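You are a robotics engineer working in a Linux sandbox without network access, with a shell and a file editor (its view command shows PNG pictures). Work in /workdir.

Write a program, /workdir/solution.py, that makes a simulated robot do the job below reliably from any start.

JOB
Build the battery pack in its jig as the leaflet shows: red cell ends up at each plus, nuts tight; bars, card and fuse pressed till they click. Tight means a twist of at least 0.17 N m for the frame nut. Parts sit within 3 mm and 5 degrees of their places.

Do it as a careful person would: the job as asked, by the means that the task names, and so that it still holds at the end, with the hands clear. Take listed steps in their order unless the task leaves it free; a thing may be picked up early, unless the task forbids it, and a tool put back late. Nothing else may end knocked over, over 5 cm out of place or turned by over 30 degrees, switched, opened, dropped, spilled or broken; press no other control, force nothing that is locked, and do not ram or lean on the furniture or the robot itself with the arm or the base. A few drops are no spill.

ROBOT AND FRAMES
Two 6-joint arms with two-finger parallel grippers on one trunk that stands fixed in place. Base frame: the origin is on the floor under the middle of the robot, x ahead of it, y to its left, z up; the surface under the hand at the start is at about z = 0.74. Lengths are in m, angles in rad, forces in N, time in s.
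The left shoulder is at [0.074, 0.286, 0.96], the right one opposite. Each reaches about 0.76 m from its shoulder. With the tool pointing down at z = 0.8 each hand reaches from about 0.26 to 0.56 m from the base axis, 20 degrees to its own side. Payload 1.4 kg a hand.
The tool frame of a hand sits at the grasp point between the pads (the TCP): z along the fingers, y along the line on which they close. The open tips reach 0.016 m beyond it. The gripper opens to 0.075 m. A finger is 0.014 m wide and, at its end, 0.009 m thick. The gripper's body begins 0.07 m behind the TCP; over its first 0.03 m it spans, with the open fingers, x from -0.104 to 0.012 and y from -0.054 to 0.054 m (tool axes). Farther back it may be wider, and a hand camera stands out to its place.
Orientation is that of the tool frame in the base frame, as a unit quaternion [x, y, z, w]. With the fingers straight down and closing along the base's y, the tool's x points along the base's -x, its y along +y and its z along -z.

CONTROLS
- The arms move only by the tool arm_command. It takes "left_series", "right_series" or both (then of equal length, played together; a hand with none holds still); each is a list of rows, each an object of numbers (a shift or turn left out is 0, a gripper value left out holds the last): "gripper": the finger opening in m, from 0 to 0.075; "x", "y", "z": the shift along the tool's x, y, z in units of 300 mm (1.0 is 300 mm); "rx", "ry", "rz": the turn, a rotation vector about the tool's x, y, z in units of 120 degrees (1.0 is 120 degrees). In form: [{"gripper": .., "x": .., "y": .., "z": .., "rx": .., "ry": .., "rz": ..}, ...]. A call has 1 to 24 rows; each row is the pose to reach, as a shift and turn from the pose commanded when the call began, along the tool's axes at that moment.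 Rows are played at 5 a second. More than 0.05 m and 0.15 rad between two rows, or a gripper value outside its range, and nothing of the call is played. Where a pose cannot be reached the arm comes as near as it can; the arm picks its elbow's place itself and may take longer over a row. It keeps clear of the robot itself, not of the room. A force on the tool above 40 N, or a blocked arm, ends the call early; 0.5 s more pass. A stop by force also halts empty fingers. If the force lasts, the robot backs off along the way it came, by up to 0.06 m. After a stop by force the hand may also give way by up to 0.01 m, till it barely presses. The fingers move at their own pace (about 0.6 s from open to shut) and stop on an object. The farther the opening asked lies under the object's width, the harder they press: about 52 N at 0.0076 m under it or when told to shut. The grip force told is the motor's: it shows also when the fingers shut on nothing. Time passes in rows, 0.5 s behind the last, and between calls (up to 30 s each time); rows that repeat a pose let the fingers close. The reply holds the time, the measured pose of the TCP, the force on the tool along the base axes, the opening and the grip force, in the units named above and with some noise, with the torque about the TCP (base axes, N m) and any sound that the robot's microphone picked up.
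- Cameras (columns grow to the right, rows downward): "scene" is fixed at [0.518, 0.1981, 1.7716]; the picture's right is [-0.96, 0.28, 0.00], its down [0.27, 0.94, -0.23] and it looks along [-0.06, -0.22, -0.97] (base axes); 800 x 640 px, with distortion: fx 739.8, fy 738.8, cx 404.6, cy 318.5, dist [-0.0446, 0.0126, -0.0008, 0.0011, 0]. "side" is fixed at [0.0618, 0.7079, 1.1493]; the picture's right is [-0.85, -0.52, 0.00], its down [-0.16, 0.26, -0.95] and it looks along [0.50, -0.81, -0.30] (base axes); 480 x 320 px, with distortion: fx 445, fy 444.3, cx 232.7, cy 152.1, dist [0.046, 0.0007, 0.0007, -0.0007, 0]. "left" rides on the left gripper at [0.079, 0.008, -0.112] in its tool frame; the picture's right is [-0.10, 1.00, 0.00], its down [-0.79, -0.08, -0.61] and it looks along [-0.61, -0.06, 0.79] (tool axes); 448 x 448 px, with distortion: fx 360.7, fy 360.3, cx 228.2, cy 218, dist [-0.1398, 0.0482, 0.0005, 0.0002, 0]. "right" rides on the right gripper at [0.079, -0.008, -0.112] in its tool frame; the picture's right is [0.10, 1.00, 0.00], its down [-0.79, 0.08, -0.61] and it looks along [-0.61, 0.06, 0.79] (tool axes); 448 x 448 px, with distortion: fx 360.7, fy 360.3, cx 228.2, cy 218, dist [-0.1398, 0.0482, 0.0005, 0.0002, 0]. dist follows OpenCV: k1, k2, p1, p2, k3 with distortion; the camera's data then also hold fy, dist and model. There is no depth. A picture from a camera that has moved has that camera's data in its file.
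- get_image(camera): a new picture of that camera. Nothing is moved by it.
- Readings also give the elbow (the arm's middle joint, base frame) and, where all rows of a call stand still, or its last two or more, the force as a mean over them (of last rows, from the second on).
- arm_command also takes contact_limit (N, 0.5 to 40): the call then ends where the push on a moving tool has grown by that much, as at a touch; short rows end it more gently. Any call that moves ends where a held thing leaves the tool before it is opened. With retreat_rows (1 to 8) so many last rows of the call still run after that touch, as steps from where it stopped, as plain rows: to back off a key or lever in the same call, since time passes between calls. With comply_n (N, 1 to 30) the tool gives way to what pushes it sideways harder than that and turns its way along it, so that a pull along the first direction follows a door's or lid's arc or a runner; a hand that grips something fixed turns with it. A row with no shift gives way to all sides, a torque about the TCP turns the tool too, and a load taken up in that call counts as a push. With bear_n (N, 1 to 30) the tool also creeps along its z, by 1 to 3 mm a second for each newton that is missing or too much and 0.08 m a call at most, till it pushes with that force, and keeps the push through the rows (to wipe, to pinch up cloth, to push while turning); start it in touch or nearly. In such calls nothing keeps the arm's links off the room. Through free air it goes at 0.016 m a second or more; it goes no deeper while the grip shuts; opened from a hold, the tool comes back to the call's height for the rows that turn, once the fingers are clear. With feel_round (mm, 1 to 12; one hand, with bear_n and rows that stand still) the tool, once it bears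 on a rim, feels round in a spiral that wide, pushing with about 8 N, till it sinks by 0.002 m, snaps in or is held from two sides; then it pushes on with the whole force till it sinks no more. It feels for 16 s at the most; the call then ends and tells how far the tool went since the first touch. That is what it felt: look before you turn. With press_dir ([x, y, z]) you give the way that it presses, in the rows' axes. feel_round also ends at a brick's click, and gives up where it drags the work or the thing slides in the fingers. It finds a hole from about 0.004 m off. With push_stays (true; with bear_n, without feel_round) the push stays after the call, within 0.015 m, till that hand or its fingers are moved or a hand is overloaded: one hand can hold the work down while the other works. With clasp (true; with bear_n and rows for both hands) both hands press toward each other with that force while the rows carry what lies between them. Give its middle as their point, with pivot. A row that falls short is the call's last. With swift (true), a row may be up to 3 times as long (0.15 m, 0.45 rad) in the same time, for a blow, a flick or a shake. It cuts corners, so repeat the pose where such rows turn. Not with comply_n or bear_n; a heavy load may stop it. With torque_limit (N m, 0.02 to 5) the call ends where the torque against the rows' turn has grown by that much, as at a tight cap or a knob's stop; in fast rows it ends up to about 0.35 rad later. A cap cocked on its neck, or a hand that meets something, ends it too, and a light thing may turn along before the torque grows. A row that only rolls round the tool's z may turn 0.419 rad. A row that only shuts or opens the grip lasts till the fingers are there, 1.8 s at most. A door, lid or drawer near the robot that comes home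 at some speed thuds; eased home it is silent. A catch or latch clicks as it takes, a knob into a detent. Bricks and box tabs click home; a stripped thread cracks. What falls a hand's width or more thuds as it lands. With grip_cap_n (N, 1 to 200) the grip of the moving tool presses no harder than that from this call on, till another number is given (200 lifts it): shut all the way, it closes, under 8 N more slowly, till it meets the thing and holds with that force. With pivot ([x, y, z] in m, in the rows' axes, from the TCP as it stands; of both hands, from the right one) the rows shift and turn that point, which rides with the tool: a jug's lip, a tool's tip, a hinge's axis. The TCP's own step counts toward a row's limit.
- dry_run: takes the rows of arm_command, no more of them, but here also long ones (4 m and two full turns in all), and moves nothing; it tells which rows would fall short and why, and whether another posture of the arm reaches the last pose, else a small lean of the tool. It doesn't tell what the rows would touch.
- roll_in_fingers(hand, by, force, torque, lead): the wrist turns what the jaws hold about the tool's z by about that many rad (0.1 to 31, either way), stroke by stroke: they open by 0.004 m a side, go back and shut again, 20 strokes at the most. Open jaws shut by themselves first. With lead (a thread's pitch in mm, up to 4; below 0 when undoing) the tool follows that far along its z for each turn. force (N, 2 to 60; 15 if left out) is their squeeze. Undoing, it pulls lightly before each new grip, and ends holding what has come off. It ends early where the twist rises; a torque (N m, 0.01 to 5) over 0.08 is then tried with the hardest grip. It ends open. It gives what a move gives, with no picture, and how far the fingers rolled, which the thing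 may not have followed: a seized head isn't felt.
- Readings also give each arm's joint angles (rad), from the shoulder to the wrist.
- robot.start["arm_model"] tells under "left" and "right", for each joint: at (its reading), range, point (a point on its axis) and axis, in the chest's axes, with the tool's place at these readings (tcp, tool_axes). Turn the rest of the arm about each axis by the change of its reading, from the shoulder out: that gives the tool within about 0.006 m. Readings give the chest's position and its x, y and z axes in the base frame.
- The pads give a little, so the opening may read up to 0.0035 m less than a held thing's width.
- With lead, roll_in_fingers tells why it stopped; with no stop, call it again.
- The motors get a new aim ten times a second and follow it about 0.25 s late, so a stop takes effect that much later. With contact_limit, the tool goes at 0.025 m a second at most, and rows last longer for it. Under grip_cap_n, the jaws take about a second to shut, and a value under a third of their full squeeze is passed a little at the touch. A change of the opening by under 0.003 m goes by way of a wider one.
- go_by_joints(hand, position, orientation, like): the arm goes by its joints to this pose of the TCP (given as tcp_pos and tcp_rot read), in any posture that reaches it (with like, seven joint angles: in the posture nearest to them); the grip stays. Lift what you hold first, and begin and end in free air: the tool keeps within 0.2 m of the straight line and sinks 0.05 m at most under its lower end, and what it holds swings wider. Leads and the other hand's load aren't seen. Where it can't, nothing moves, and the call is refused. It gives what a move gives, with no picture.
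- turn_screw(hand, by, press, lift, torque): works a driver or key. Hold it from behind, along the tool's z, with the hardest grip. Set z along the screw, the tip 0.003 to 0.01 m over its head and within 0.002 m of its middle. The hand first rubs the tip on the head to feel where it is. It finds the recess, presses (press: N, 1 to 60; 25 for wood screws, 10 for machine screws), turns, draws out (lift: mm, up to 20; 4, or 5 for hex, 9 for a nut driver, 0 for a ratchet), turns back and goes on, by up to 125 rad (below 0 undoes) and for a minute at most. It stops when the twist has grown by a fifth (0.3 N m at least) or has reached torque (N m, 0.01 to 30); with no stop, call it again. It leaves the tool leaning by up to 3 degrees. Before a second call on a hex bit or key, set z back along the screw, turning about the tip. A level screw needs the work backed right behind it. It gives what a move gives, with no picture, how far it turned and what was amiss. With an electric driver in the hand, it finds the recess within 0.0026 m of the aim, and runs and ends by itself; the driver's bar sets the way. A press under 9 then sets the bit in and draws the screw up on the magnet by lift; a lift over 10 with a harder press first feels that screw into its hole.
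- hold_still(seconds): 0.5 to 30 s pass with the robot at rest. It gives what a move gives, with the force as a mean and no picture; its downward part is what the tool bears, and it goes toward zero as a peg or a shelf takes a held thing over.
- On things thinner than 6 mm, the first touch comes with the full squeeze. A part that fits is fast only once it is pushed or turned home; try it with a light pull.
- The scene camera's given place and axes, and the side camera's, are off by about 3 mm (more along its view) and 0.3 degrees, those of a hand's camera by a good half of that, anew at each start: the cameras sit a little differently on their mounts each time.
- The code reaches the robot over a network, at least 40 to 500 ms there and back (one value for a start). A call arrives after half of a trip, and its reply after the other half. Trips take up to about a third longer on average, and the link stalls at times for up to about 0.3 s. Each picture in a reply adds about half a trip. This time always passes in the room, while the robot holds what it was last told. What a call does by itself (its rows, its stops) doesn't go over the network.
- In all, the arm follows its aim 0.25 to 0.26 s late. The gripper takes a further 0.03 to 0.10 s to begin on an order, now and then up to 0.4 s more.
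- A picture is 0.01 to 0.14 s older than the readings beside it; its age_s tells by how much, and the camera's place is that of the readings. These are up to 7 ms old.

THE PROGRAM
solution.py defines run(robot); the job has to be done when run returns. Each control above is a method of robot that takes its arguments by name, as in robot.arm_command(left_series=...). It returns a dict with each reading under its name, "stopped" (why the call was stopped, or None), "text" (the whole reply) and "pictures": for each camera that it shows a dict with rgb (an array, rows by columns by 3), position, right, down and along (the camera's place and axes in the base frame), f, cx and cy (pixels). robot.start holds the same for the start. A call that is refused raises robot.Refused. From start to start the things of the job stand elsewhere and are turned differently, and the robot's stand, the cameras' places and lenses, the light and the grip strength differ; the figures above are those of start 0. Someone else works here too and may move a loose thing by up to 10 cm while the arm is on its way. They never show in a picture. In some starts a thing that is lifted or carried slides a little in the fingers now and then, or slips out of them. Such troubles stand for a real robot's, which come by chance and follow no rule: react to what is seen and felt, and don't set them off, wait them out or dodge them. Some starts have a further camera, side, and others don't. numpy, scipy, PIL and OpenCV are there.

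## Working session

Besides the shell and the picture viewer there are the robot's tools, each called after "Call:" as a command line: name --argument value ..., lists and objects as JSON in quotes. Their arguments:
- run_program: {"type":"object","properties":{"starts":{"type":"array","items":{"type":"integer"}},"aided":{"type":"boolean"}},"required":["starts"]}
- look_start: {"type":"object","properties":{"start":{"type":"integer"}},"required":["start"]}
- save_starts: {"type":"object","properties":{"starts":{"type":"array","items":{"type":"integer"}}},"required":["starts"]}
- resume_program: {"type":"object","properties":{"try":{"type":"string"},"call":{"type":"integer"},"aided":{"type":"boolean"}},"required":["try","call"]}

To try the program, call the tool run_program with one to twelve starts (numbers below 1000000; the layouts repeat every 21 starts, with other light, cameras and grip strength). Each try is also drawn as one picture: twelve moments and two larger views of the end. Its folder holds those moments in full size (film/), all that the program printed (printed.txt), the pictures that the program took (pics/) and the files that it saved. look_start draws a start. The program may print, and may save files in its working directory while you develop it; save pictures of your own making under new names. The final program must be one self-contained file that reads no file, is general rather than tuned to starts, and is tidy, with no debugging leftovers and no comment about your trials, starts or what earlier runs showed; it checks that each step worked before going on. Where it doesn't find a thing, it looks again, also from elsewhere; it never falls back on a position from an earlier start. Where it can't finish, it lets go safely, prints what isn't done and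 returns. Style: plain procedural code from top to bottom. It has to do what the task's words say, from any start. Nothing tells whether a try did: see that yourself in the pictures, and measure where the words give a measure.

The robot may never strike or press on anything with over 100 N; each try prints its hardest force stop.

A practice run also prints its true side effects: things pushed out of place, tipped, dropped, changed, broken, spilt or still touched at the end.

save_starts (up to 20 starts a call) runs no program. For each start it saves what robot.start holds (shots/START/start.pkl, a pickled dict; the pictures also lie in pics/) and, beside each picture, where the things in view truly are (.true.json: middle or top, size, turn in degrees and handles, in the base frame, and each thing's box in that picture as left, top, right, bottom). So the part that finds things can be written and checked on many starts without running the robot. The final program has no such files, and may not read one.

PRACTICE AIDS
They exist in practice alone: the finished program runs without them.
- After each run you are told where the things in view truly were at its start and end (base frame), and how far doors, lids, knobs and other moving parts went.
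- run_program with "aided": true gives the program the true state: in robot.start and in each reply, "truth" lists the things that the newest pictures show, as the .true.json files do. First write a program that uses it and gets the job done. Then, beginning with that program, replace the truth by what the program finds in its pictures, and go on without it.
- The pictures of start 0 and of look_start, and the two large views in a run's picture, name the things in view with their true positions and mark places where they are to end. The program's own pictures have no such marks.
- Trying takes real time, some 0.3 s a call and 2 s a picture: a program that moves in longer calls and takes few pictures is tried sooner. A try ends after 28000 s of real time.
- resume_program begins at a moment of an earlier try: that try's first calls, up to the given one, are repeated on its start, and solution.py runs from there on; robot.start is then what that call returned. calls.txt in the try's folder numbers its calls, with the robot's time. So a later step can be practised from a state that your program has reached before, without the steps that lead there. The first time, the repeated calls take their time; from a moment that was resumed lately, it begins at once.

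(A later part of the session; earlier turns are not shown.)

```bash
cd /workdir; cat src/f_plan.py
```

```text
# ---------------------------------------------------------------- grasps

PAD = 9
PADS = (0, 0, PAD)
HOVER = 40
SLACK = 3
CHEST_FRONT, CHEST_TOP = 164, 872
BAR_GRIPS = [(0, 16, (0, -8, 8), (15, 12, 17.5)), (1, 40, (0, -3.5, 3.5), (15, 11, 5))]
CELL_GRIP = (0, 18, (0, -2, 2), (57, 50))
# For each kind: the axis that the fingers close along, the width there, and where the pads
# may lie along the other level axis and along z, the best first.
GRIPS = {
    "holder": [(0, 56.5, (0, -15, 15, -30, 30, -50, 50), (11, 14))],
    "frame": [(0, 30.5, (0, -20, 20, -45, 45, -70, 70, -100, 100), (9, 11.5))],
    "plus cell": [CELL_GRIP],
    "minus cell": [CELL_GRIP],
    "nut": [(0, 23, (0,), (11, 13, 4.5))],
    "blue bar": BAR_GRIPS,
    "yellow bar": [(0, 16, (0, -12, 12, -28, 28), (15, 12, 17.5))],
    "red bar": BAR_GRIPS,
    "card": [(1, 60, (0, -3, 3, -6, 6, -7, 7), (30, 34, 24)), (0, 6, (0,), (34, 37))],
    "fuse": [(1, 29, (0, -3, 3, -5.2, 5.2, -7.6, 7.6, -9.3, 9.3), (22, 26)), (0, 7.7, (0,), (26, 29))],
}


@cache
def symmetries(kind):
    """The turns about a part's z that leave it the same."""
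    count = 24 if is_round(kind) else 2 if kind.endswith(("bar", "fuse")) else 1
    return np.array([pose(turn=(0, 0, 2 * np.pi * k / count)) for k in range(count)])


def hand_skin():
    """Points over a hand that grips nothing, and opens by SLACK a side: x, y, z, the way they
    move as it opens, and how much room they need (0 to 2)."""
    rows = []
    fingers = [(lattice(x, (-0.5 * side, (thick + SLACK) * side), z), side, piece // 2)
               for side in BOTH for piece, (x, thick, z) in enumerate(FINGER_BLOCKS)]
    for block, side, need in fingers + [(block, 0, 2) for block in BODY]:
        sizes = [length(block[-1] - block[-1 - step]) for step in (4, 2, 1)]
        shares = lattice(*[np.linspace(0, 1, int(size / (6.5, 11, 18)[need]) + 2) for size in sizes])
        shares = shares[((shares == 0) | (shares == 1)).any(1)]
        points = np.where(lattice((0, 1), (0, 1), (0, 1)), shares[:, None], 1 - shares[:, None]).prod(2) @ block
        rows += [(*point, side, need) for point in points]
    return np.array(rows, np.float32)


SKIN = hand_skin()
PAD_FACE = lattice(evenly(-7, 7, 1), [0], evenly(2, TIP, 1))
# The corners of a hand that come nearest to the table.
OUTPOSTS = np.float32([(-7, 0, TIP), (7, 0, TIP), (-31, 0, 5), (-49, 0, -11), (-104, 0, -46.5), (88, 0, -104), (102, 0, -123)])


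def hand_points(tools, widths):
    tools = np.float32(tools)
    opening = np.float32(widths)[:, None] / 2 * tools[:, :3, 1]
    return SKIN[:, :3] @ tools[:, :3, :3].transpose(0, 2, 1) + tools[:, None, :3, 3] + opening[:, None] * SKIN[:, 3, None]


@cache
def grips_of(kind):
    """All the poses of a hand on a part, with their widths and how poorly they hold."""
    rows = []
    for rank, (axis, width, alongs, heights) in enumerate(GRIPS[kind]):
        for sign in BOTH if len(symmetries(kind)) == 1 else (1,):
            closing = sign * np.eye(3)[axis]
            upright = pose_of_axes([np.cross(closing, (0, 0, -1)), closing, (0, 0, -1)], 0)
            for angle, along, height in lattice(np.arange(0, 360, 5) * DEG, alongs, heights):
                pads = pose(along * np.eye(3)[1 - axis] + (0, 0, height), closing * angle) @ upright
                cost = 2 * rank + 3 * abs(along) / max(max(alongs), 10) + abs(height - heights[0]) / 8
                rows.append((pads @ pose((0, 0, -PAD)), width, cost))
    tools, widths, costs = map(np.array, zip(*rows))
    solids = shape_of(kind).solids
    body = hand_points(tools, widths)[:, SKIN[:, 3] == 0].reshape(-1, 3)
    free = ~np.any([is_inside(solid, body, 8).reshape(len(tools), -1).any(1) for solid in solids], 0)
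    touch = np.array([is_inside(solids[0], apply(tool, PAD_FACE), 0).mean() for tool in tools])
    free &= touch > [0.22 * touch[widths == width].max() for width in widths]
    return Record(tools=tools[free], widths=widths[free], costs=np.float32(costs[free]))


def room_around(*left_out):
    """Height maps of everything but these parts, each with a wider margin than the one before."""
    things = [thing for thing in known(*left_out) if thing.parent.kind != "arm"]
    heights = np.maximum(height_map(things), world.strangers)
    heights[:world.top.any(1).argmax() - 4] -= 50
    return np.array([cv2.dilate(heights, cv2.getStructuringElement(cv2.MORPH_ELLIPSE, (2 * cells + 1,) * 2)) + above
                     for cells, above in ((0, 0.8), (1, 0.8), (2, 1.5), (4, 6), (8, 14))])


def crowding(tools, widths, room):
    """A cost for how near the hand comes to things at each pose; infinite where it would touch them."""
    costs, need = np.zeros(len(tools)), np.int32(SKIN[:, 4])
    for start in range(0, len(tools), 100):
        batch = slice(start, start + 100)
        points = hand_points(tools[batch], widths[batch])
        rows, columns = map_cells(points)
        cells = np.ravel_multi_index((need, rows, columns), room.shape)
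        for level, cost in ((2, 0.7), (1, 4), (0, np.inf)):
            costs[batch][(room[level:].ravel()[cells] > points[..., 2] - float(table_level())).any(1)] = cost
    return costs


def body_room(reads):
    """How far ahead of the robot's base axis the hand stays, where it is lower than the chest's top."""
    corners = np.c_[np.vstack(BODY), np.ones(8 * len(BODY))].T
    return (reads[..., 0, :] @ corners + 3 * np.maximum(reads[..., 2, :] @ corners - CHEST_TOP, 0)).min(-1)


def strain(arm, tools, caution=1.0):
    """A cost for how near its limits and the robot's chest the arm is at each pose; infinite beyond them."""
    joints = joints_to_reach(arm, tools)
    slack = np.minimum(joints - arm.limits[0], arm.limits[1] - joints).min(-1)
    elbow = arm.bends[2] + arm.signs[2] * (joints[..., 2] - arm.at[2])
    room = body_room(tool_at(arm, joints)) - CHEST_FRONT
    cost = 4 * np.exp(-slack / 0.15) + 3 * np.exp((0.25 - elbow) / 0.3) + np.maximum(20 - room, 0) / 3
    return np.where((slack > 0.07 * caution - 0.045) & (elbow > 0.25 * caution) & (room > 10 * caution - 4), cost, np.inf)


def effort(arm, tools, lift):
    """The strain at each pose and above it, with a cost for being like one at which a step went wrong."""
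    costs = np.maximum(strain(arm, tools), strain(arm, raised(tools, lift)))
    for failed in arm.failures:
        near = length(tools[:, :2, 3] - failed[:2, 3]) < 25
        costs += 5 * (near & ((tools[:, :3, :3] * failed[:3, :3]).sum((1, 2)) > 2.97))
    return costs


# ---------------------------------------------------------------- planning a part's way

# What it costs to take a part anew, to put it in leaning, and to go on from a stand in the rack.
REGRASP, LEANING, STANDING = 7, 7, 22
# How a thin part may lean as it goes into a slot, which leaves the hand more room.
LEANS = {"card": (0, -0.23, 0.23), "fuse": (0, -0.28, 0.28)}
STROKE_STEP = 0.14


def station(thing, place, room, lift=HOVER):
    """A place of a part, with the cost of each way to hold it there (by arm, equal turn and grip)."""
    tools = (place @ symmetries(thing.kind))[:, None] @ thing.grips.tools
    pitch = np.arctan2(-tools[..., 2, 0], -tools[..., 2, 2])
    use = (np.abs(tools[..., 2, 1]) < 0.3) & (pitch > -42 * DEG) & (pitch < 72 * DEG)
    corners = OUTPOSTS @ tools[use][:, :3, :3].transpose(0, 2, 1) + tools[use][:, None, :3, 3]
    use[use] = (room[0][map_cells(corners)] < corners[..., 2] - table_level()).all(1)
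    costs = np.full((len(world.arms), *use.shape), np.inf, np.float32)
    for row, arm in zip(costs, world.arms):
        row[use] = effort(arm, tools[use], lift)
    return Record(place=place, costs=costs + np.float32((pitch / DEG - 10) / 30) ** 2, checked=False, toll=np.inf)


def station_at(thing, spot, room, toll=np.inf):
    """The station of a spot; a way may end there at this toll."""
    stop = station(thing, raised(where(spot.base) @ spot.held, spot.short), room, spot.depth + 20 if spot.depth else HOVER)
    stop.spot, stop.toll = spot, toll
    return stop


def check_room(thing, stop, room):
    """Adds to a station's costs how near the hand comes to other things."""
    turns, grips = np.nonzero(np.isfinite(stop.costs).any(0))
    tools = stop.place @ symmetries(thing.kind)[turns] @ thing.grips.tools[grips]
    stop.costs[:, turns, grips] += crowding(tools, thing.grips.widths[grips], room)
    stop.checked = True
    return stop


def is_as_usual(thing):
    """Tells if a part stands upright or lies in its usual way."""
    usual = resting(thing.shape, RESTS[thing.kind][0])[2, :3]
    return where(thing)[2, 2] > 0.8 or (where(thing) @ symmetries(thing.kind))[:, 2, :3].dot(usual).max() > 0.8


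def free_spots(thing, turn, room):
    """The spots on the table where a part that is turned so may be put down for a new grasp."""
    spots = []
    taken = (room[3] > 7) | (cv2.erode(world.top, np.ones((15, 15), np.uint8)) == 0)
    rest = resting(thing.shape, turn)
    corners = apply(rest, np.vstack(thing.shape.corners))
    sole = lattice(*[evenly(low - 6, high + 6, 6) for low, high in zip(corners.min(0)[:2], corners.max(0)[:2])], [0])
    centres = lattice(np.arange(260, 620, 20), np.arange(-400, 401, 20), [table_level()])
    for yaw in np.arange(0, 2 * np.pi / (len(symmetries(thing.kind)) if rest[2, 2] > 0.9 else 1) - 0.01, 15 * DEG):
        spin = pose(turn=(0, 0, yaw))
        free = centres[~taken[map_cells(centres[:, None] + apply(spin, sole))].any(1)]
        while len(free):
            spots.append(spot_on(world.table, np.linalg.inv(where(world.table)) @ pose(free[0]) @ spin @ rest))
            free = free[length(free - free[0]) > (50 if is_round(thing.kind) and rest[2, 2] > 0.9 else 70)]
    return spots


def stands_for(thing):
    """The spots in the card's slot of its rack, where a thin part stands upright for a new grasp."""
    if thing.kind not in LEANS:
        return []
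    depth = {"card": 12.6, "fuse": 11}[thing.kind]
    return [spot_on(first("card rack"), pose((-25, 0, 16.9 - depth), (0, 0, yaw)), depth, 8, lean)
            for yaw in (0, np.pi)[:3 - len(symmetries(thing.kind))] for lean in LEANS[thing.kind]]


def best_way(thing, start, stops):
    """The cheapest way from station to station: its cost and its legs as (to, arm, grip)."""
    costs, tolls = np.array([stop.costs.min(1) for stop in stops]), np.float32([stop.toll for stop in stops])
    onward, holding = tolls, []
    for _ in range(4 if np.isinf(tolls).any() else 1):
        table = costs + onward[:, None, None]
        holding.append((table.min(0) + thing.grips.costs, table.argmin(0)))
        onward = np.where(np.isinf(tolls), (costs + holding[-1][0]).min((1, 2)) + REGRASP, tolls)
    legs, total = [], (start.costs.min(1) + holding[-1][0]).min()
    while np.isinf(start.toll) and np.isfinite(total):
        value, following = holding.pop()
        arm, grip = np.unravel_index((start.costs.min(1) + value).argmin(), value.shape)
        start = stops[following[arm, grip]]
        legs.append((start, arm, grip))
    return total, legs


def turned(spot, turn):
    return Record(**vars(spot) | {"local": spot.local @ turn, "held": spot.held @ turn})


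def plan(thing, seat, by_table):
    """The first leg of a part's best way to its seat, or None."""
    thing.grips, room = grips_of(thing.kind), room_around(thing)
    start = check_room(thing, station(thing, where(thing), room), room)
    stops = [station_at(thing, spot_on(first(seat.base), seat.local, seat.depth, seat.rest, lean), room, LEANING * bool(lean))
             for lean in LEANS.get(thing.kind, [0])]
    if by_table:
        turns = RESTS[thing.kind][:1 if is_as_usual(thing) else 2]
        stops += [station_at(thing, spot, room) for turn in turns for spot in free_spots(thing, turn, room)]
        stops += [station_at(thing, spot, room, STANDING) for spot in stands_for(thing) if where(thing)[2, 2] < 0.8]
    cost, legs = best_way(thing, start, stops)
    while [check_room(thing, stop, room) for stop, _, _ in legs if not stop.checked]:
        cost, legs = best_way(thing, start, stops)
    if not legs:
        return None
    stop, arm, grip = legs[0]
    begin, end = (symmetries(thing.kind)[there.costs[arm, :, grip].argmin()] for there in (start, stop))
    return Record(cost=cost, thing=thing, arm=world.arms[arm], grip=begin @ thing.grips.tools[grip],
                  width=thing.grips.widths[grip], roll=0, spot=turned(stop.spot, end @ begin.T), legs=legs)


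def choose_leg(things, seat):
    """The best next move toward a seat of any of these parts; the wider searches are made only where needed."""
    legs = []
    for by_table, enough in ((False, 11), (True, np.inf)):
        legs += filter(None, (plan(thing, seat, by_table) for thing in things))
        if any(leg.cost < enough for leg in legs):
            return min(legs, key=lambda leg: leg.cost)
    return None


def plan_fetch(thing):
    """A grasp with the hand rolled outward, for a part that is too far off for a square one; or None."""
    room, grips = room_around(thing), grips_of(thing.kind)
    for roll in 0.12, 0.22, 0.32:
        rolled = [pose(PADS, (sign * roll, 0, 0)) @ pose((0, 0, -PAD)) for sign in BOTH]
        ways = np.array([equal @ grips.tools @ turn for equal in symmetries(thing.kind) for turn in rolled]).reshape(-1, 4, 4)
        tools, widths = where(thing) @ ways, np.resize(grips.widths, len(ways)) + 10 * roll
        costs = np.array([effort(arm, tools, HOVER) for arm in world.arms]) + np.resize(grips.costs, len(ways))
        costs[:, tools[:, 2, 2] > -0.5] = np.inf
        usable = np.isfinite(costs).any(0)
        costs[:, usable] += crowding(tools[usable], widths[usable], room)
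        arm, way = np.unravel_index(costs.argmin(), costs.shape)
        if np.isfinite(costs[arm, way]):
            return Record(thing=thing, arm=world.arms[arm], grip=ways[way], width=widths[way], roll=roll, spot=None)
    return None


def spare_spot(arm):
    """Where a hand can put down what it holds, as it holds it."""
    thing, room = arm.held, room_around()
    spots = stands_for(thing) + [spot for turn in RESTS[thing.kind] for spot in free_spots(thing, turn, room)]
    spots = [turned(spot, equal) for spot in spots for equal in symmetries(thing.kind)]
    places = np.array([raised(where(spot.base) @ spot.held, spot.short) for spot in spots])
    tools = places @ np.linalg.inv(thing.local)
    costs = effort(arm, tools, HOVER) + length(tools[:, :3, 3] - where(arm)[:3, 3]) / 200 + 3 * tools[:, 2, 2] - 3 * places[:, 2, 2]
    for index in np.argsort(costs)[:min(np.isfinite(costs).sum(), 200)]:
        if np.isfinite(crowding(tools[[index]], [thing.width], room)[0]):
            return spots[index]
    raise Trouble(f"there is no room to put the {thing.kind} down")


def ways_onto(thing, room):
    """Poses of a shut hand with its tips on top of a part, and their costs for each arm."""
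    body = apply(where(thing), thing.shape.corners[0])
    top = np.r_[body[body[:, 2] > body[:, 2].max() - 3].mean(0)[:2], body[:, 2].max()]
    angles = lattice(np.arange(-180, 180, 10), np.arange(-20, 65, 10))
    tools = np.array([pointing_down(top, yaw, pitch) @ pose((-7 * np.sign(pitch), 0, -TIP)) for yaw, pitch in angles * DEG])
    near = crowding(raised(tools, 1), np.zeros(len(tools)), room) + (angles[:, 1] / 15) ** 2
    return tools, np.array([near + effort(arm, tools, HOVER) for arm in world.arms])


def plan_press(thing):
    """The arm that presses on a part, and its pose on it."""
    tools, costs = ways_onto(thing, room_around(thing))
    arm, way = np.unravel_index(costs.argmin(), costs.shape)
    if np.isinf(costs[arm, way]):
        raise Trouble(f"the {thing.kind} cannot be pressed")
    return world.arms[arm], np.linalg.inv(where(thing)) @ tools[way]


def round_nut(nut, yaws):
    """The poses of a hand that has a nut between its pads, at these yaws."""
    return np.array([pointing_down(where(nut)[:3, 3] + (0, 0, 11 + PAD), yaw) for yaw in yaws])


def plan_strokes(nut):
    """The arm that can turn a nut farthest in one stroke, and the yaws along that stroke."""
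    yaws = np.arange(0, -10, -STROKE_STEP)
    tools = round_nut(nut, yaws)
    costs = np.array([strain(arm, tools) for arm in world.arms])
    for count in (23, 19, 15, 11, 7):
        worst = np.lib.stride_tricks.sliding_window_view(costs, count, 1).max(-1)
        arm, begin = np.unravel_index(worst.argmin(), worst.shape)
        if worst[arm, begin] < 2.5 + 25 / count:
            return world.arms[arm], yaws[begin:][:count]
    raise Trouble("the nut cannot be turned")


def shifts_to_grip(thing, room):
    """The straight shifts on the table that bring a part nearer to a place where it can be gripped, the best first."""
    place, points = where(thing), thing.shape.edges[::4, :3]
    sole = apply(place, points - 3 * np.sign(points - thing.shape.middle))
    across = np.arange(-340, 341, 20)
    shifts = lattice(np.arange(-160, 81, 20), across, [0])
    ends = map_cells(sole + shifts[:, None])
    free = ((room[2][ends] < 3) & (cv2.erode(world.top, np.ones((21, 21), np.uint8))[ends] > 0)).all(1)
    costs = np.full(len(shifts), 1e3, np.float32)
    for k in np.flatnonzero(free):
        grip = check_room(thing, station(thing, pose(shifts[k]) @ place, room), room).costs.min()
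        costs[k] = min(grip + max(sole[:, 0].mean() + shifts[k, 0] - 480, 0) / 15, 1e3)
    for _ in range(40):
        onward = cv2.erode(costs.reshape(-1, len(across)), cv2.getStructuringElement(cv2.MORPH_CROSS, (3, 3)))
        costs[free] = np.minimum(costs, onward.ravel() + 2)[free]
    costs += length(shifts) / 60
    ways = [k for k in np.argsort(costs) if costs[k] < 1e3 and 15 < length(shifts[k]) < 130
            and room[0][map_cells(sole + np.linspace(0.15, 1, 20)[:, None, None] * shifts[k])].max() < 3]
    return [shifts[k] for k in ways if costs[k] < costs[ways[0]] + 5]


def shifts_to_topple(thing):
    """The shifts of its top that tip a long part from its side onto its underside, or from its head onto a side."""
    across, _, up = (where(thing)[:3, :3].T * (1, 1, 0))
    return [-15 * up] if length(up) > 0.7 else [15 * across, -15 * across]


def ways_behind(thing, shift, room):
    """Poses of a shut hand that stands with its side square behind a low part, and their costs for each arm."""
    way, middle = shift / length(shift), apply(where(thing), thing.shape.middle)
    squarest = max(np.vstack([where(thing)[:3, :3].T, -where(thing)[:3, :3].T]) * (1, 1, 0), key=way.dot)
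    askew, way = squarest @ way < 0.94, squarest / length(squarest)
    back = middle + way * (((apply(where(thing), np.vstack(thing.shape.corners)) - middle) @ way).min() - 15)
    tools, near = [], []
    for side, pitch, aside in lattice(BOTH, np.arange(-20, 65, 10) * DEG, (0, -3, 3, -6, 6, -9, 9)):
        above_tip = (middle[2] - table_level() - 3 - 7 * abs(np.sin(pitch))) / np.cos(pitch)
        tools.append(pointing_down(back + aside * np.cross(way, (0, 0, 1)), np.arctan2(way[1], way[0]) + side * np.pi / 2, pitch)
                     @ pose((0, 0, above_tip - TIP)))
        near.append((pitch / (25 * DEG)) ** 2 + abs(aside) / 2)
    tools = np.array(tools)
    near += crowding(tools, np.zeros(len(tools)), room) + (np.inf if askew else 0)
    return tools, np.array([near + effort(arm, tools, HOVER) for arm in world.arms])


def plan_drag(thing):
    """How a part is slid or tipped over: pushed from behind if there is room, else pressed from above. Or None."""
    room = room_around(thing)
    if height_map([thing]).max() > 45:
        return None
    onto = ways_onto(thing, room)
    toppled = where(thing)[2, 2] < 0.5 and thing.kind.endswith(("bar", "frame"))
    shifts = shifts_to_topple(thing) if toppled else shifts_to_grip(thing, room)[:12]
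    for pressed, shift in product((True,) if toppled else (False, True), shifts):
        tools, costs = onto if pressed else ways_behind(thing, shift, room)
        usable = np.isfinite(costs).any(0)
        if usable.any():
            tools = tools[usable]
            near = [crowding(pose(share * shift) @ tools, np.zeros(len(tools)), room) for share in np.linspace(0.1, 1, 7)]
            total = costs[:, usable] + np.max(near, 0) + [strain(arm, pose(shift) @ tools) for arm in world.arms]
            arm, way = np.unravel_index(total.argmin(), total.shape)
            if np.isfinite(total[arm, way]):
                return Record(arm=world.arms[arm], tool=np.linalg.inv(where(thing)) @ tools[way], pressed=pressed,
                              shift=shift * (1 + 8 / length(shift)))
    return None
```

```bash
cd /workdir; cat src/g_move.py src/h_seats.py src/i_look.py
```

```text
# ---------------------------------------------------------------- moving

ROW_UNITS = np.repeat([300, 120 * DEG], 3)
STIFFNESS = 1000 * np.array([400, 400, 400, 20, 18, 9])  # of the joints, in N mm a rad


def act(control, **arguments):
    """Calls the robot and takes in its readings."""
    reply = getattr(world.robot, control)(**arguments)
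    for arm in world.arms:
        note_pose(arm, read_pose(reply, arm.name))
        arm.gap = 1000 * reply[arm.name + "_finger_gap"]
        arm.force, arm.moment = np.array(reply[arm.name + "_wrist_force"]), 1000 * np.array(reply[arm.name + "_moment"])
    heard = reply["text"].partition("heard:")[2].split("\n")[0]
    world.clicks += heard.count("snap") + heard.count("click") - heard.count("pop")
    return reply


def rows_for(origin, readings):
    """The rows that lead through these poses; the turn may grow beyond half a circle."""
    steps = np.array([offset(origin, reading) for reading in readings])
    for before, turn in zip(steps[:, 3:], steps[1:, 3:]):
        if length(turn - before) > np.pi:
            turn *= 1 - 2 * np.pi / length(turn)
    return [dict(zip(("x", "y", "z", "rx", "ry", "rz"), map(float, step / ROW_UNITS))) for step in steps]


def play(arm, readings, gap=None, told=None, **options):
    """Moves a hand through poses that are given as the robot reads them. A hand under load is not
    where it was last told to be."""
    origins = [arm.read if told is None else told, *readings]
    for start in range(0, len(readings), 24):
        rows = rows_for(origins[start], readings[start:start + 24])
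        if gap is not None:
            rows[0]["gripper"] = float(np.clip(gap, 0, 75)) / 1000
        reply = act("arm_command", **{arm.name + "_series": rows}, **options)
        if reply["stopped"]:
            break
    return reply


def between(start, end, step=35.0, turn=0.12):
    """Poses in a straight line after start and up to end."""
    motion = offset(start, end)
    count = int(max(length(motion[:3]) / step, length(motion[3:]) / turn)) + 1
    return [moved(start, motion * (k + 1) / count) for k in range(count)]


def go(arm, target, step=35.0, gap=None, **options):
    """Moves a hand straight to where it truly is at the target."""
    goal = reading_for(arm, target)
    return play(arm, between(arm.read, goal, step) + [goal], gap, **options)


def has_hold(arm):
    return arm.gap > max(arm.held.width - 5, 1)


def check_hold(arm):
    if arm.held and not has_hold(arm):
        raise Trouble(f"the {arm.held.kind} slipped out of the fingers")


def check_move(arm, reply):
    check_hold(arm)
    if reply["stopped"]:
        raise Trouble(f"the {arm.name} arm was stopped: {reply['stopped']}")


def servo(arm, target, within, turn=0.012, tries=4):
    """Corrects a hand till its grasp point, or the foot of what it holds, is at the target.
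    The joints stick a little, so the wrist is left alone once it is near enough."""
    point = arm.held.local[:3, 3] if arm.held else np.zeros(3)
    for _ in range(tries):
        shift = apply(target, point) - apply(where(arm), point)
        if length(offset(where(arm), target)[3:]) > turn or length(shift) > 6:
            goal = reading_for(arm, target)
        elif length(shift * (1, 1, 0.6)) > within:
            joints = joints_for(arm, arm.read)
            motions = motions_at(arm, joints)[:, :3]
            joints[:3] += np.linalg.solve(motions[:3] + np.cross(motions[3:].T, apply(arm.read, point)).T, shift)
            goal = tool_at(arm, joints)
        else:
            break
        check_move(arm, play(arm, between(arm.read, goal, 10) + [goal]))
        if length(arm.force) > 12:
            break
    if length(apply(target, point) - apply(where(arm), point)) > within + 4 or length(arm.force) > 12:
        raise Trouble(f"the {arm.name} hand is held up")


def spaced(arm, joints, step, turn):
    """Read poses along a path of joint angles, as far apart as a row may be."""
    poses = tool_at(arm, joints)
    motions = np.array([offset(a, b) for a, b in zip(poses, poses[1:])])
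    rows = np.r_[0, np.cumsum(np.maximum(length(motions[:, :3]) / step, length(motions[:, 3:]) / turn))]
    shares = np.linspace(0, 1, int(rows[-1]) + 3)[1:]
    marks = rows[-1] * np.minimum(shares * 1.1, 0.5 + shares / 2)
    return tool_at(arm, np.transpose([np.interp(marks, rows, angle) for angle in joints.T]))


def park_pose(arm):
    return pointing_down((200, arm.side * 520, 980), arm.side * 50 * DEG)


def path_depth(arm, joints, room):
    """How deep the hand and its load come into the room that other things need."""
    reads = tool_at(arm, joints)
    tools = np.array([locate_hand(arm, read)[0] for read in reads])
    points = hand_points(tools, np.full(len(tools), max(arm.gap, 30)))
    if arm.held:
        load = apply(arm.held.local, arm.held.shape.edges[::3, :3])
        points = np.hstack([points, [apply(tool, load) for tool in tools]])
    body = min(*body_room(reads[[0, -1]]), 180) - body_room(reads).min()
    return max((room[map_cells(points)] + table_level() - points[..., 2]).max(), body - 3)


def route(arm, target):
    """Joint angles that lead up, over everything and down to the target, by the lowest clear way."""
    start, room = where(arm), room_around()[-1]
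    ends = [joints_for(arm, arm.read), joints_to_reach(arm, target)]
    drawn_in = joints_for(arm, pointing_down((330, arm.side * 300, 940)))
    shares, ways = np.linspace(0, 1, 41)[:, None], []
    for lift, pull in sorted(lattice(np.arange(0, 141, 20), (0, 0.3, 0.6, 1)), key=lambda way: way @ (1, 150)):
        level = min(start[2, 3], target[2, 3]) + lift
        up, down = (joints_to_reach(arm, np.array([raised(end, share * max(0, level - end[2, 3])) for share in shares[::4, 0]]))
                    for end in (start, target))
        over = up[-1] + shares * (down[-1] - up[-1])
        over[:, 1:5] += pull * np.sin(np.pi * shares) * (drawn_in - over)[:, 1:5]
        over = np.clip(over, *(arm.limits + [[0.02], [-0.02]]))
        ways.append((path_depth(arm, over, room), np.vstack([ends[0], up[1:-1], over, down[-2:0:-1], ends[1]])))
        if ways[-1][0] <= 0:
            break
    return min(ways, key=lambda way: way[0])[1]


def sweep(arm, joints, gap=None):
    check_move(arm, play(arm, spaced(arm, joints, *((28, 0.11) if arm.held else (40, 0.125))), gap))


def park(arm):
    if length(where(arm)[:3, 3] - park_pose(arm)[:3, 3]) > 100:
        sweep(arm, route(arm, park_pose(arm)))


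def travel(arm, target, gap=None):
    """Takes a hand to a pose in free air, with the other one out of the way."""
    for other in world.arms:
        if other is not arm:
            park(other)
    sweep(arm, route(arm, target), gap)


def set_fingers(arm, gap):
    return play(arm, [arm.read] * 3, gap)


def lower(arm, depth):
    """Sinks a hand slowly till it touches, or by this much. Friction in the joints can pass for a
    touch, so it tries on till the hand sinks no more."""
    floor = where(arm)[2, 3] - depth
    for attempt in range(10):
        height = where(arm)[2, 3]
        goal = reading_for(arm, raised(where(arm), floor - height))
        reply = play(arm, between(arm.read, goal, 1.3), contact_limit=5)
        check_hold(arm)
        if where(arm)[2, 3] < floor + 1.5 or attempt and height - where(arm)[2, 3] < 0.7 or not reply["stopped"]:
            break


def ease_off(arm):
    """Takes back the push that a hand keeps up. The load on its soft joints tells where it is told to be."""
    for _ in range(3):
        if length(arm.force) > 4:
            joints = joints_for(arm, arm.read)
            torques = np.r_[arm.force, arm.moment + np.cross(arm.read[:3, 3], arm.force)] @ motions_at(arm, joints)
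            told = tool_at(arm, joints - torques / STIFFNESS)
            play(arm, between(told, arm.read, 10, 0.06) + [arm.read], told=told)


def bear_down(arm, force, shifts=np.zeros((10, 3)), **options):
    """Presses straight down with this force while the hand goes through these shifts, and eases off."""
    down = [-float(part) for part in where(arm)[2, :3]]
    play(arm, [pose(shift) @ arm.read for shift in shifts], bear_n=force, press_dir=down, **options)
    ease_off(arm)
    unsettle(arm)
    loosen(first("holder"), 2 * IN_PLAY)
    check_hold(arm)

# ---------------------------------------------------------------- the leaflet

def seat(kind, base, at, depth, rest, clicks=False):
    """Where a part goes on another one, how far it sinks into it on the way, and by how much at the
    most it stands out when it has found its way in."""
    return Record(kind=kind, base=base, local=pose(at), depth=depth, rest=rest, clicks=clicks, part=None, done=False)


def leaflet_steps():
    cells = [seat(kind, "holder", (ROW, POCKETS[i], 4.5), 13.2, 4)
             for kind, pockets in (("plus cell", (0, 1, 4, 5)), ("minus cell", (2, 3, 6, 7))) for i in pockets]
    return [seat("holder", "jig", (0, 0, 11.2), 6.8, 3), *cells,
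            seat("frame", "holder", (ROW, 0, 61.6), 26.4, 3.5),
            *[seat("nut", "holder", (ROW, y, 74.1), 13.9, 10) for y in POSTS],
            *[seat(kind, "holder", (ROW, y, 70.7), 3.9, 3, True)
              for kind, y in (("blue bar", -67.2), ("yellow bar", 0), ("red bar", 67.2))],
            seat("card", "holder", (-18.7, -35, 5), 12.7, 9, True),
            seat("fuse", "holder", (-18.7, 50.1, 6.7), 11, 9, True)]


def spot_on(base, local, depth=0, rest=0, lean=0):
    """A place for a part. One that is held leaning there is let go a little short of it."""
    held = local @ pose((0, 0, 3), (0, lean, 0)) @ pose((0, 0, -3))
    return Record(base=base, local=local, depth=depth, rest=rest, held=held, short=4 * bool(lean))


def pose_of(spot):
    return where(spot.base) @ spot.local

# ---------------------------------------------------------------- looking

NUDGED = np.array([2.5, 2.5, 0.1, 0.002, 0.002, 0.08])
SLIDES = np.outer([0.05, 0.7, 3], [2, 0.1, 2, 0.004, 0.07, 0.004])
IN_PLAY = np.array([0.5, 0.5, 0.1, 0.001, 0.001, 0.003])


def is_loose(thing):
    return thing.kind not in FIXED and thing.parent.kind != "arm" and not any(seat.done and seat.part is thing for seat in world.seats)


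def slide_doubt(shot, thing):
    """How far a held part may have slid: a wider doubt counts only if the part then fits the picture clearly better."""
    before, qualities = world.spread.copy(), []
    for doubt in SLIDES:
        loosen(thing, doubt, PADS)
        result = fit_part(shot, thing)
        qualities.append(result.quality if verdict(result) else 0)
        world.spread = before.copy()
    return SLIDES[np.argmax(np.array(qualities) - (0, 0.1, 0.15))]


def follow(shot, thing):
    """Tracks a part; one that may have moved, and is not seen in its place, is sought a little way round."""
    if thing.parent.kind == "arm":
        loosen(thing, slide_doubt(shot, thing), PADS)
    thing.seen, before = track(shot, thing), world.spread.copy()
    if thing.seen is False and is_loose(thing):
        loosen(thing, 2 * NUDGED)
        thing.seen = bool(track(shot, thing))
        world.spread = world.spread if thing.seen else before


def lose(thing):
    thing.not_at.append(apply(where(thing), thing.shape.middle))
    thing.found, thing.misses, thing.hunts = False, 0, 0


def look(arm):
    """Takes a picture with a hand's camera, and fits all that it shows."""
    picture = world.robot.get_image(camera=arm.name)["pictures"][arm.name]
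    note_pose(arm, camera_pose(picture) @ np.linalg.inv(arm.mount))
    shot = develop(picture, arm.camera)
    if arm.gap > 25 and not arm.held:
        calibrate_camera(shot, arm)
    align(shot)
    for thing in known():
        follow(shot, thing)
        ray = where(arm.camera)[:3, 3] - where(thing)[:3, 3]
        thing.misses = 0 if thing.seen else thing.misses + (thing.seen is False and ray[2] > 0.45 * length(ray))
        if thing.misses > 1 and is_loose(thing):
            lose(thing)
    return shot


def look_from_above():
    return develop(world.robot.get_image(camera="scene")["pictures"]["scene"], world.scene)


def astray(shot):
    """The loose parts that are lost, or that a picture doesn't show in their places."""
    return [thing for thing in world.things if is_loose(thing)
            and (not thing.found or verdict(fit_part(shot, thing)) is False)]


def search_all(shot, things, ways, qualities):
    """Looks for these parts in so many of their ways of resting; the clearest finds are settled first."""
    for least in qualities:
        for thing in things:
            if not thing.seen:
                search(shot, thing, RESTS[thing.kind][:ways], least)


def hunt():
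    """Looks for lost parts with the hands' cameras, first where they were last and then all over the table."""
    lost = [thing for thing in world.things if not thing.found and thing.hunts < 2]
    views = list(lattice((290, 430, 570), np.arange(-420, 421, 140)))
    for thing in lost:
        thing.hunts, thing.seen = thing.hunts + 1, None
    while views and not all(thing.found for thing in lost):
        sought = next(thing for thing in lost if not thing.found)
        homes = homes_of(sought)
        last = sought.not_at[-1] if sought.not_at else where(first(homes[0][0] if homes else "jig"))[:3, 3]
        x, y = views.pop(length(np.array(views) - last[:2]).argmin())
        arm = world.arms[int(y < 0)]
        tool = pointing_down((0.7 * x + 50, y, table_level() + 150), 0, (x - 450) / 10 * DEG)
        if world.top[map_cells(np.array([x, y]))]:
            travel(arm, tool, 75)
            search_all(look(arm), [thing for thing in lost if not thing.found], None, [1.05])


def survey():
    """Checks the loose parts from above, and finds those that are not where they were."""
    if not astray(look_from_above()):
        return
    for arm in world.arms:
        park(arm)
    shot = look_from_above()
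    things = astray(shot)
    for thing in things:
        thing.seen = None
    search_all(shot, things, None, [1.25, 1])
    hunt()
    for arm in world.arms:
        park(arm)
    survey_table(look_from_above())


def set_up(robot):
    """Parks the arms and finds all parts in the scene camera's picture."""
    world.__dict__.update(robot=robot, state=np.zeros(STATES), spread=np.zeros((STATES, STATES)), used=0, nodes=[],
                          top=None, strangers=0, clicks=0, seats=leaflet_steps(),
                          faults=(Trouble, robot.Refused, ValueError, cv2.error))
    world.table = add_node(None, pose((0, 0, 740)), [0, 0, 10, 0, 0, 0])
    world.scene = add_node(None, camera_pose(robot.start["pictures"]["scene"]), [3, 3, 5] + [0.005] * 3, balance=None)
    world.arms = [add_arm("left", 1, robot.start), add_arm("right", -1, robot.start)]
    kinds = [*FIXED, *sorted((seat.kind for seat in world.seats), key=lambda kind: -shape_of(kind).radius)]
    world.things = [add_node(world.table, np.eye(4), np.zeros(6), kind=kind, shape=shape_of(kind), found=False,
                             seen=None, misses=0, hunts=0, not_at=[]) for kind in kinds]
    for arm in world.arms:
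        sweep(arm, np.linspace(joints_for(arm, arm.read), joints_for(arm, park_pose(arm)), 40), 75)
    for _ in range(3):
        if not all(first(kind).found for kind in FIXED):
            find_parts(look_from_above())
    if not first("jig").found:
        hunt()
    if not first("jig").found:
        raise Trouble("the jig is not to be seen")


def find_parts(shot):
    survey_table(shot)
    world.leaflets *= 0
    search_all(shot, [thing for thing in world.things if thing.shape.radius > 60], 1, [0])
    survey_table(shot)
    search_all(shot, world.things, 1, [1.25, 1])
    survey_table(shot)


def get_bearings():
    """Lets each hand look at the table from a few sides, which tells how far off its readings are."""
    x, y, _ = where(first("jig"))[:3, 3]
    for arm in world.arms:
        for ahead, aside, height, yaw, pitch in ((0, 130, 220, -20, 0), (60, 100, 160, -80, 20), (40, 150, 140, 45, 5)):
            at = (min(x, 380) + ahead, y / 2 + arm.side * aside, table_level() + height)
            travel(arm, pointing_down(at, arm.side * yaw * DEG, pitch * DEG))
            look(arm)
```

```bash
cd /workdir; cat src/j_skills.py
```

```text
# ---------------------------------------------------------------- handling a part

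JOLTED = np.array([1, 1, 1.5, 0.03, 0.03, 0.02])
# Where to aim, try by try, across and along the holder.
AIMS = np.array([(0, 0), (-1.3, 0), (1.3, 0), (0, 1.2), (0, -1.2), (-2.6, 0), (2.6, 0), (-1.3, 1.2), (1.3, -1.2),
                 (-1.3, -1.2), (1.3, 1.2), (-4, 0), (4, 0), (0, 0)])
# The parts that are lowered again and again till they go in; the others feel for their way.
# A slanted hand slides ahead as it touches, so the thin ones are aimed a little short.
PECKS = {"plus cell": AIMS[[0, 0, 1, 2, 3, 4]], "minus cell": AIMS[[0, 0, 1, 2, 3, 4]],
         "card": AIMS - (0.7, 0), "fuse": AIMS - (0.7, 0)}
# The path on which the holder is slid over the jig's rim.
ZIGZAG = np.c_[6 * np.sin(np.arange(1, 25) * np.pi / 4), np.minimum(7, 10 * np.sin(np.arange(1, 25) * np.pi / 24)), np.zeros(24)]
NUT_GAP = 40
# The squeeze (N) and the twist (N m) with which a nut is run down, and with which it is tightened.
RUNNING, TIGHTENING = (15, 0.11), (36, 0.26)
ROCKING = np.outer([0] * 8 + [3, 6, 6, 3, 0, -3, -6, -6, -3, 0, 0], (1, 0, 0))


def look_at(arm, thing, doubt):
    loosen(thing, doubt)
    look(arm)


def approach(arm, thing, tool, gap):
    """Brings a hand over a pose on a part, and makes sure that the part is still there."""
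    before = where(thing)
    travel(arm, raised(before @ tool, HOVER), gap)
    look_at(arm, thing, NUDGED * (1 if thing.parent is world.table else 0.2))
    if thing.found and thing.seen is False:
        lose(thing)
    shift = offset(before, where(thing))
    if not thing.found or length(shift[:3]) > 10 or length(shift[3:]) > 0.25:
        raise Trouble(f"the {thing.kind} is not where it was")
    servo(arm, raised(where(thing) @ tool, 20), 2.5, 0.03)
    look(arm)


def lift(arm, height=HOVER):
    check_move(arm, go(arm, raised(where(arm), height), 15))


def pull_out(arm, holder):
    """Draws a part gently out of the pack, and lets go of it if the pack would come along."""
    thing = arm.held
    if play(arm, between(arm.read, raised(arm.read, 7), 0.7), contact_limit=3)["stopped"]:
        leave_on(arm, holder)
        set_fingers(arm, thing.width + 2 * SLACK)
        for seat in world.seats:
            seat.presses = 0
        raise Trouble(f"the {thing.kind} is stuck in the pack")


def pick(leg):
    arm, thing, wider = leg.arm, leg.thing, np.array([8, 4, 0])
    costs = crowding(np.array([where(thing) @ leg.grip] * 3), leg.width + wider, room_around(thing))
    gap = leg.width + 2 * SLACK + wider[np.minimum(costs, 9).argmin()]
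    approach(arm, thing, leg.grip, gap)
    servo(arm, where(thing) @ leg.grip, 0.8)
    miss = offset(where(thing) @ leg.grip, where(arm)) * (1, 0, 1, 0, 1, 0)
    set_fingers(arm, 0)
    if abs(arm.gap + 1.5 - leg.width) > 3.5 or arm.gap < 1:
        set_fingers(arm, gap)
        lose(thing)
        raise Trouble(f"the fingers missed the {thing.kind}")
    base = thing.parent
    aside, lean = 0.15 if leg.width > 7 else 1, 0.012 if base is world.table else 0.025
    settle(thing, arm, np.linalg.inv(moved(leg.grip, miss)), [0.5, aside, 0.5, 0.01 + leg.roll / 2, lean, 0.01], PADS)
    arm.held, thing.width, thing.not_at = thing, leg.width, []
    if base.kind == "holder":
        pull_out(arm, base)
    lift(arm)


def hand_over(arm, spot, height, aim=(0, 0)):
    """The pose of a hand that holds its part so high over a spot."""
    return pose((*where(spot.base)[:2, :2] @ aim, height)) @ where(spot.base) @ spot.held @ np.linalg.inv(arm.held.local)


def line_up(arm, spot, aim):
    """Brings the held part to just over its spot, going by the hand's camera."""
    thing = arm.held
    if spot.base.kind == "holder":
        loosen(spot.base, IN_PLAY)
    look(arm)
    if not np.isfinite(strain(arm, hand_over(arm, spot, spot.short), 0.4)) or not thing.seen:
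        raise Trouble(f"the {thing.kind} has shifted too far in the fingers")
    servo(arm, hand_over(arm, spot, spot.depth + 5, aim), 1.5)
    look(arm)
    servo(arm, hand_over(arm, spot, spot.depth + 2.5, aim), 0.6, 0.008, 5)


def standing_out(thing, spot):
    """How high the part's highest-riding end stands above its place."""
    corners = np.vstack(thing.shape.corners) * (not is_round(thing.kind))
    return (apply(where(thing), corners) - apply(pose_of(spot), corners))[:, 2].max()


def is_in(thing, spot, height):
    return standing_out(thing, spot) < height and length(where(thing)[:2, 3] - pose_of(spot)[:2, 3]) < 4.5


def feel_way(arm, spot):
    """Slides the held part about on the rim of its spot, with a light push, till it drops in."""
    if arm.held.kind != "holder":
        bear_down(arm, 8, feel_round=4)
        return
    for way in 1, -1, 1:
        if standing_out(arm.held, spot) > 2.2:
            bear_down(arm, 4, way * ZIGZAG @ pose_of(spot)[:3, :3].T)


def sink_in(arm, spot):
    """Lowers the held part into a spot, and aims anew where it stays on the rim."""
    thing, clicks = arm.held, world.clicks
    # A cell's foot can be seen only while it is above its neighbours.
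    entry = 70 if thing.kind.endswith("cell") and np.isfinite(strain(arm, hand_over(arm, spot, 70))) else spot.depth + 20
    travel(arm, hand_over(arm, spot, entry))
    for aim in PECKS.get(thing.kind, AIMS[:5]):
        line_up(arm, spot, aim)
        lower(arm, standing_out(thing, spot) + 0.5 - spot.short)
        if standing_out(thing, spot) > spot.rest and thing.kind not in PECKS:
            feel_way(arm, spot)
        look(arm)
        if is_in(thing, spot, spot.rest) or world.clicks > clicks:
            return
        lift(arm, (entry if entry == 70 else spot.depth + 8) - standing_out(thing, spot))
    raise Trouble(f"the {thing.kind} does not go into its place")


def leave_on(arm, base):
    thing, arm.held = arm.held, None
    settle(thing, base, np.linalg.inv(where(base)) @ where(thing), JOLTED)


def let_go(arm, spot):
    thing = arm.held
    ease_off(arm)
    leave_on(arm, spot.base)
    if spot.base is world.table:
        settle(thing, spot.base, spot.local, NUDGED)
    elif spot.short:
        settle(thing, spot.base, raised(spot.local, 2), JOLTED * (1, 1, 2, 1, 3, 1))
    set_fingers(arm, thing.width + 2 * SLACK)
    unsettle(arm)
    lift(arm, 25)
    look(arm)


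def put_down(arm, spot):
    if spot.depth:
        sink_in(arm, spot)
    else:
        travel(arm, hand_over(arm, spot, 20))
        look(arm)
        servo(arm, hand_over(arm, spot, 5), 2.5)
        lower(arm, 6)
    let_go(arm, spot)


def stroke(arm, nut, angles, squeeze, twist):
    """Grips a nut, turns it clockwise through these angles and lets go. Tells what stopped the turn."""
    axis, start = pose(where(nut)[:3, 3]), where(arm)
    path = [axis @ pose((0, 0, -0.3 * angle), (0, 0, -angle)) @ np.linalg.inv(axis) @ start for angle in angles]
    reply = play(arm, [arm.read] + [reading_for(arm, tool) for tool in path], 0, grip_cap_n=squeeze, torque_limit=twist)
    play(arm, [arm.read], NUT_GAP, grip_cap_n=200)
    unsettle(arm)
    return reply["stopped"] or ""


def swing(arm, nut, spot, yaws, end):
    """Turns an open hand round a nut to one of these yaws, and looks at it."""
    tools = round_nut(nut, yaws)
    now = (tools[:, :3, 0] @ where(arm)[:3, 0]).argmax()
    steps = np.linspace(now, end, abs(end - now) // 2 + 2).round().astype(int)
    check_move(arm, play(arm, [reading_for(arm, tools[k]) for k in steps[1:]], swift=True))
    loosen(spot.base, 3 * IN_PLAY)
    height = np.clip(nut.local[2, 3] - spot.local[2, 3], 0, spot.rest)
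    settle(nut, spot.base, raised(spot.local, height), [0.3, 0.3, 0.8, 0.005, 0.005, 0])
    look(arm)


def tighten(nut, spot):
    """Runs down a nut that sits on its post with a light grip, and then tightens it slowly with a firm one."""
    arm, yaws = plan_strokes(nut)
    entry = strain(arm, raised(round_nut(nut, yaws), HOVER)).argmin()
    approach(arm, nut, np.linalg.inv(where(nut)) @ round_nut(nut, yaws)[entry], NUT_GAP)
    servo(arm, round_nut(nut, yaws)[entry], 1.5)
    for end in len(yaws) - 1, len(yaws) // 2, 0:
        swing(arm, nut, spot, yaws, end)
    down = tight = False
    for _ in range(450 // len(yaws)):
        if tight or nut.misses:
            break
        servo(arm, round_nut(nut, yaws)[0], 1.2, 0.02, 2)
        stop = stroke(arm, nut, 0.02 * np.arange(1, 24), *TIGHTENING) if down else stroke(arm, nut, yaws[0] - yaws[1:], *RUNNING)
        swing(arm, nut, spot, yaws, 0)
        tight = down and ("torque" in stop or "twist" in stop) and is_in(nut, spot, 3)
        down = bool(stop) or not down and is_in(nut, spot, 0)
    swing(arm, nut, spot, yaws, entry)
    lift(arm)
    return tight


def thumb(thing):
    """Presses on a part with the shut fingers, and rocks it across the holder."""
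    arm, tool = plan_press(thing)
    approach(arm, thing, tool, 0)
    servo(arm, raised(where(thing) @ tool, 3), 0.7)
    clicks = world.clicks
    lower(arm, 8)
    if world.clicks == clicks:
        bear_down(arm, 25, ROCKING @ where(thing)[:3, :3].T)
    lift(arm, 25)
    look_at(arm, thing, JOLTED)


def install(arm, seat, spot):
    """Puts the held part in its seat."""
    thing, seat.clicks_before = arm.held, world.clicks
    sink_in(arm, spot)
    if seat.clicks and world.clicks == seat.clicks_before and not spot.short:
        bear_down(arm, 20, feel_round=3)
    seat.part, seat.spot, seat.presses = thing, spot, 0
    let_go(arm, spot)


def is_waiting(seat):
    """Tells if a part sits in its seat, and has only to be made fast. A nut is never taken off again."""
    thing = seat.part
    return bool(thing) and thing.found and is_in(thing, seat.spot, seat.rest) and (seat.presses < 4 or thing.kind == "nut")


def fasten(seat):
    """Screws or presses home the part that sits in a seat."""
    thing = seat.part
    seat.presses += 1

    def is_home():
        return thing.seen is not False and is_in(thing, seat.spot, 2.5) and world.clicks >= seat.clicks_before + seat.clicks

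    if thing.kind != "nut" and not is_home():
        thumb(thing)
    if thing.kind == "nut" and not tighten(thing, seat.spot) or not is_home():
        raise Trouble(f"the {thing.kind} is not fast in its place")
    settle(thing, seat.spot.base, seat.spot.local, [1, 1, 0.3, 0.005, 0.005, 0.005])
    seat.done = True


def drag(thing):
    """Slides a part that no grasp can take to where there is more room and reach."""
    way = plan_drag(thing)
    if way is None:
        lose(thing)
        raise Trouble(f"the {thing.kind} cannot be reached")
    arm = way.arm
    approach(arm, thing, way.tool, 0)
    servo(arm, raised(where(thing) @ way.tool, 3 * way.pressed), 1.2)
    start = where(arm)
    if way.pressed:
        lower(arm, 8)
        bear_down(arm, 6, np.linspace(0, 1, 24)[:, None] * (reading_for(arm, pose(way.shift) @ where(arm)) - arm.read)[:3, 3])
    else:
        go(arm, pose(way.shift) @ start, 5, contact_limit=12)
        go(arm, pose(-5 * way.shift / length(way.shift)) @ where(arm))
    went = (where(arm) - start)[:3, 3] * (1, 1, 0)
    settle(thing, world.table, np.linalg.inv(where(world.table)) @ pose(went) @ where(thing), 2 * NUDGED)
    lift(arm, 25)
    shot = look(arm)
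    if where(thing)[2, 2] < 0.5 or not thing.seen:
        thing.seen = None
        search_all(shot, [thing], None, [1.05])


def note_trouble(trouble):
    print(trouble)
    for arm in world.arms:
        arm.failures.append(where(arm))


def clear_hands():
    """After a trouble: sets down what a hand still holds, and takes the hands up."""
    for arm in world.arms:
        for _ in range(2):
            if arm.held and has_hold(arm):
                try:
                    lift(arm, 25)
                    put_down(arm, spare_spot(arm))
                except world.faults as trouble:
                    note_trouble(trouble)
        if arm.held:
            thing = arm.held
            if has_hold(arm):
                go(arm, raised(where(arm), table_level() - where(arm)[2, 3]), 3, contact_limit=5)
            leave_on(arm, world.table)
            lose(thing)
            set_fingers(arm, thing.width + 2 * SLACK)
        if where(arm)[2, 3] < table_level() + 130:
            go(arm, raised(where(arm), HOVER), 15)


def advance(seat):
    """Takes the next step toward filling a seat."""
    if is_waiting(seat):
        fasten(seat)
        return
    survey()
    things = [thing for thing in known() if thing.kind == seat.kind and is_loose(thing)]
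    if is_waiting(seat):
        return
    if not things:
        raise Trouble(f"no {seat.kind} is to be seen")
    leg = choose_leg(things, seat) or plan_fetch(things[0])
    if leg is None:
        drag(things[0])
        return
    pick(leg)
    if leg.spot is None:
        look(leg.arm)
        put_down(leg.arm, spare_spot(leg.arm))
    elif leg.spot.base.kind == seat.base:
        install(leg.arm, seat, leg.spot)
    else:
        put_down(leg.arm, leg.spot)


def attempt(step, *arguments):
    """Runs a step, and frees the hands if it goes wrong."""
    try:
        step(*arguments)
    except world.faults as trouble:
        note_trouble(trouble)
        clear_hands()


def fill_seats():
    """Fills the seats in their order, as far as that works."""
    for seat in world.seats:
        for _ in range(18):
            if not seat.done:
                attempt(advance, seat)
        if not seat.done:
            return


def inspect():
    """Looks the finished pack over with both hands' cameras, and reopens any seat whose part has come out."""
    seats = [seat for seat in world.seats if seat.clicks]
    for seat in seats:
        loosen(seat.part, JOLTED)
    for arm in world.arms:
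        over = apply(where(first("holder")), (-10, arm.side * 30, 140))
        travel(arm, pointing_down(over, -arm.side * 20 * DEG, 10 * DEG), 75)
        look(arm)
    for seat in seats:
        if seat.part.misses > 1 or standing_out(seat.part, seat.spot) > 3:
            seat.done, seat.presses = False, 0


def run(robot):
    try:
        set_up(robot)
        attempt(get_bearings)
        fill_seats()
        if all(seat.done for seat in world.seats):
            attempt(inspect)
            fill_seats()
        for arm in 2 * world.arms:
            attempt(park, arm)
    except world.faults as trouble:
        print(trouble)
    left = [seat.kind for seat in world.seats if not seat.done]
    print("Not done: " + ", ".join(left) if left else "The battery pack is built.")
```

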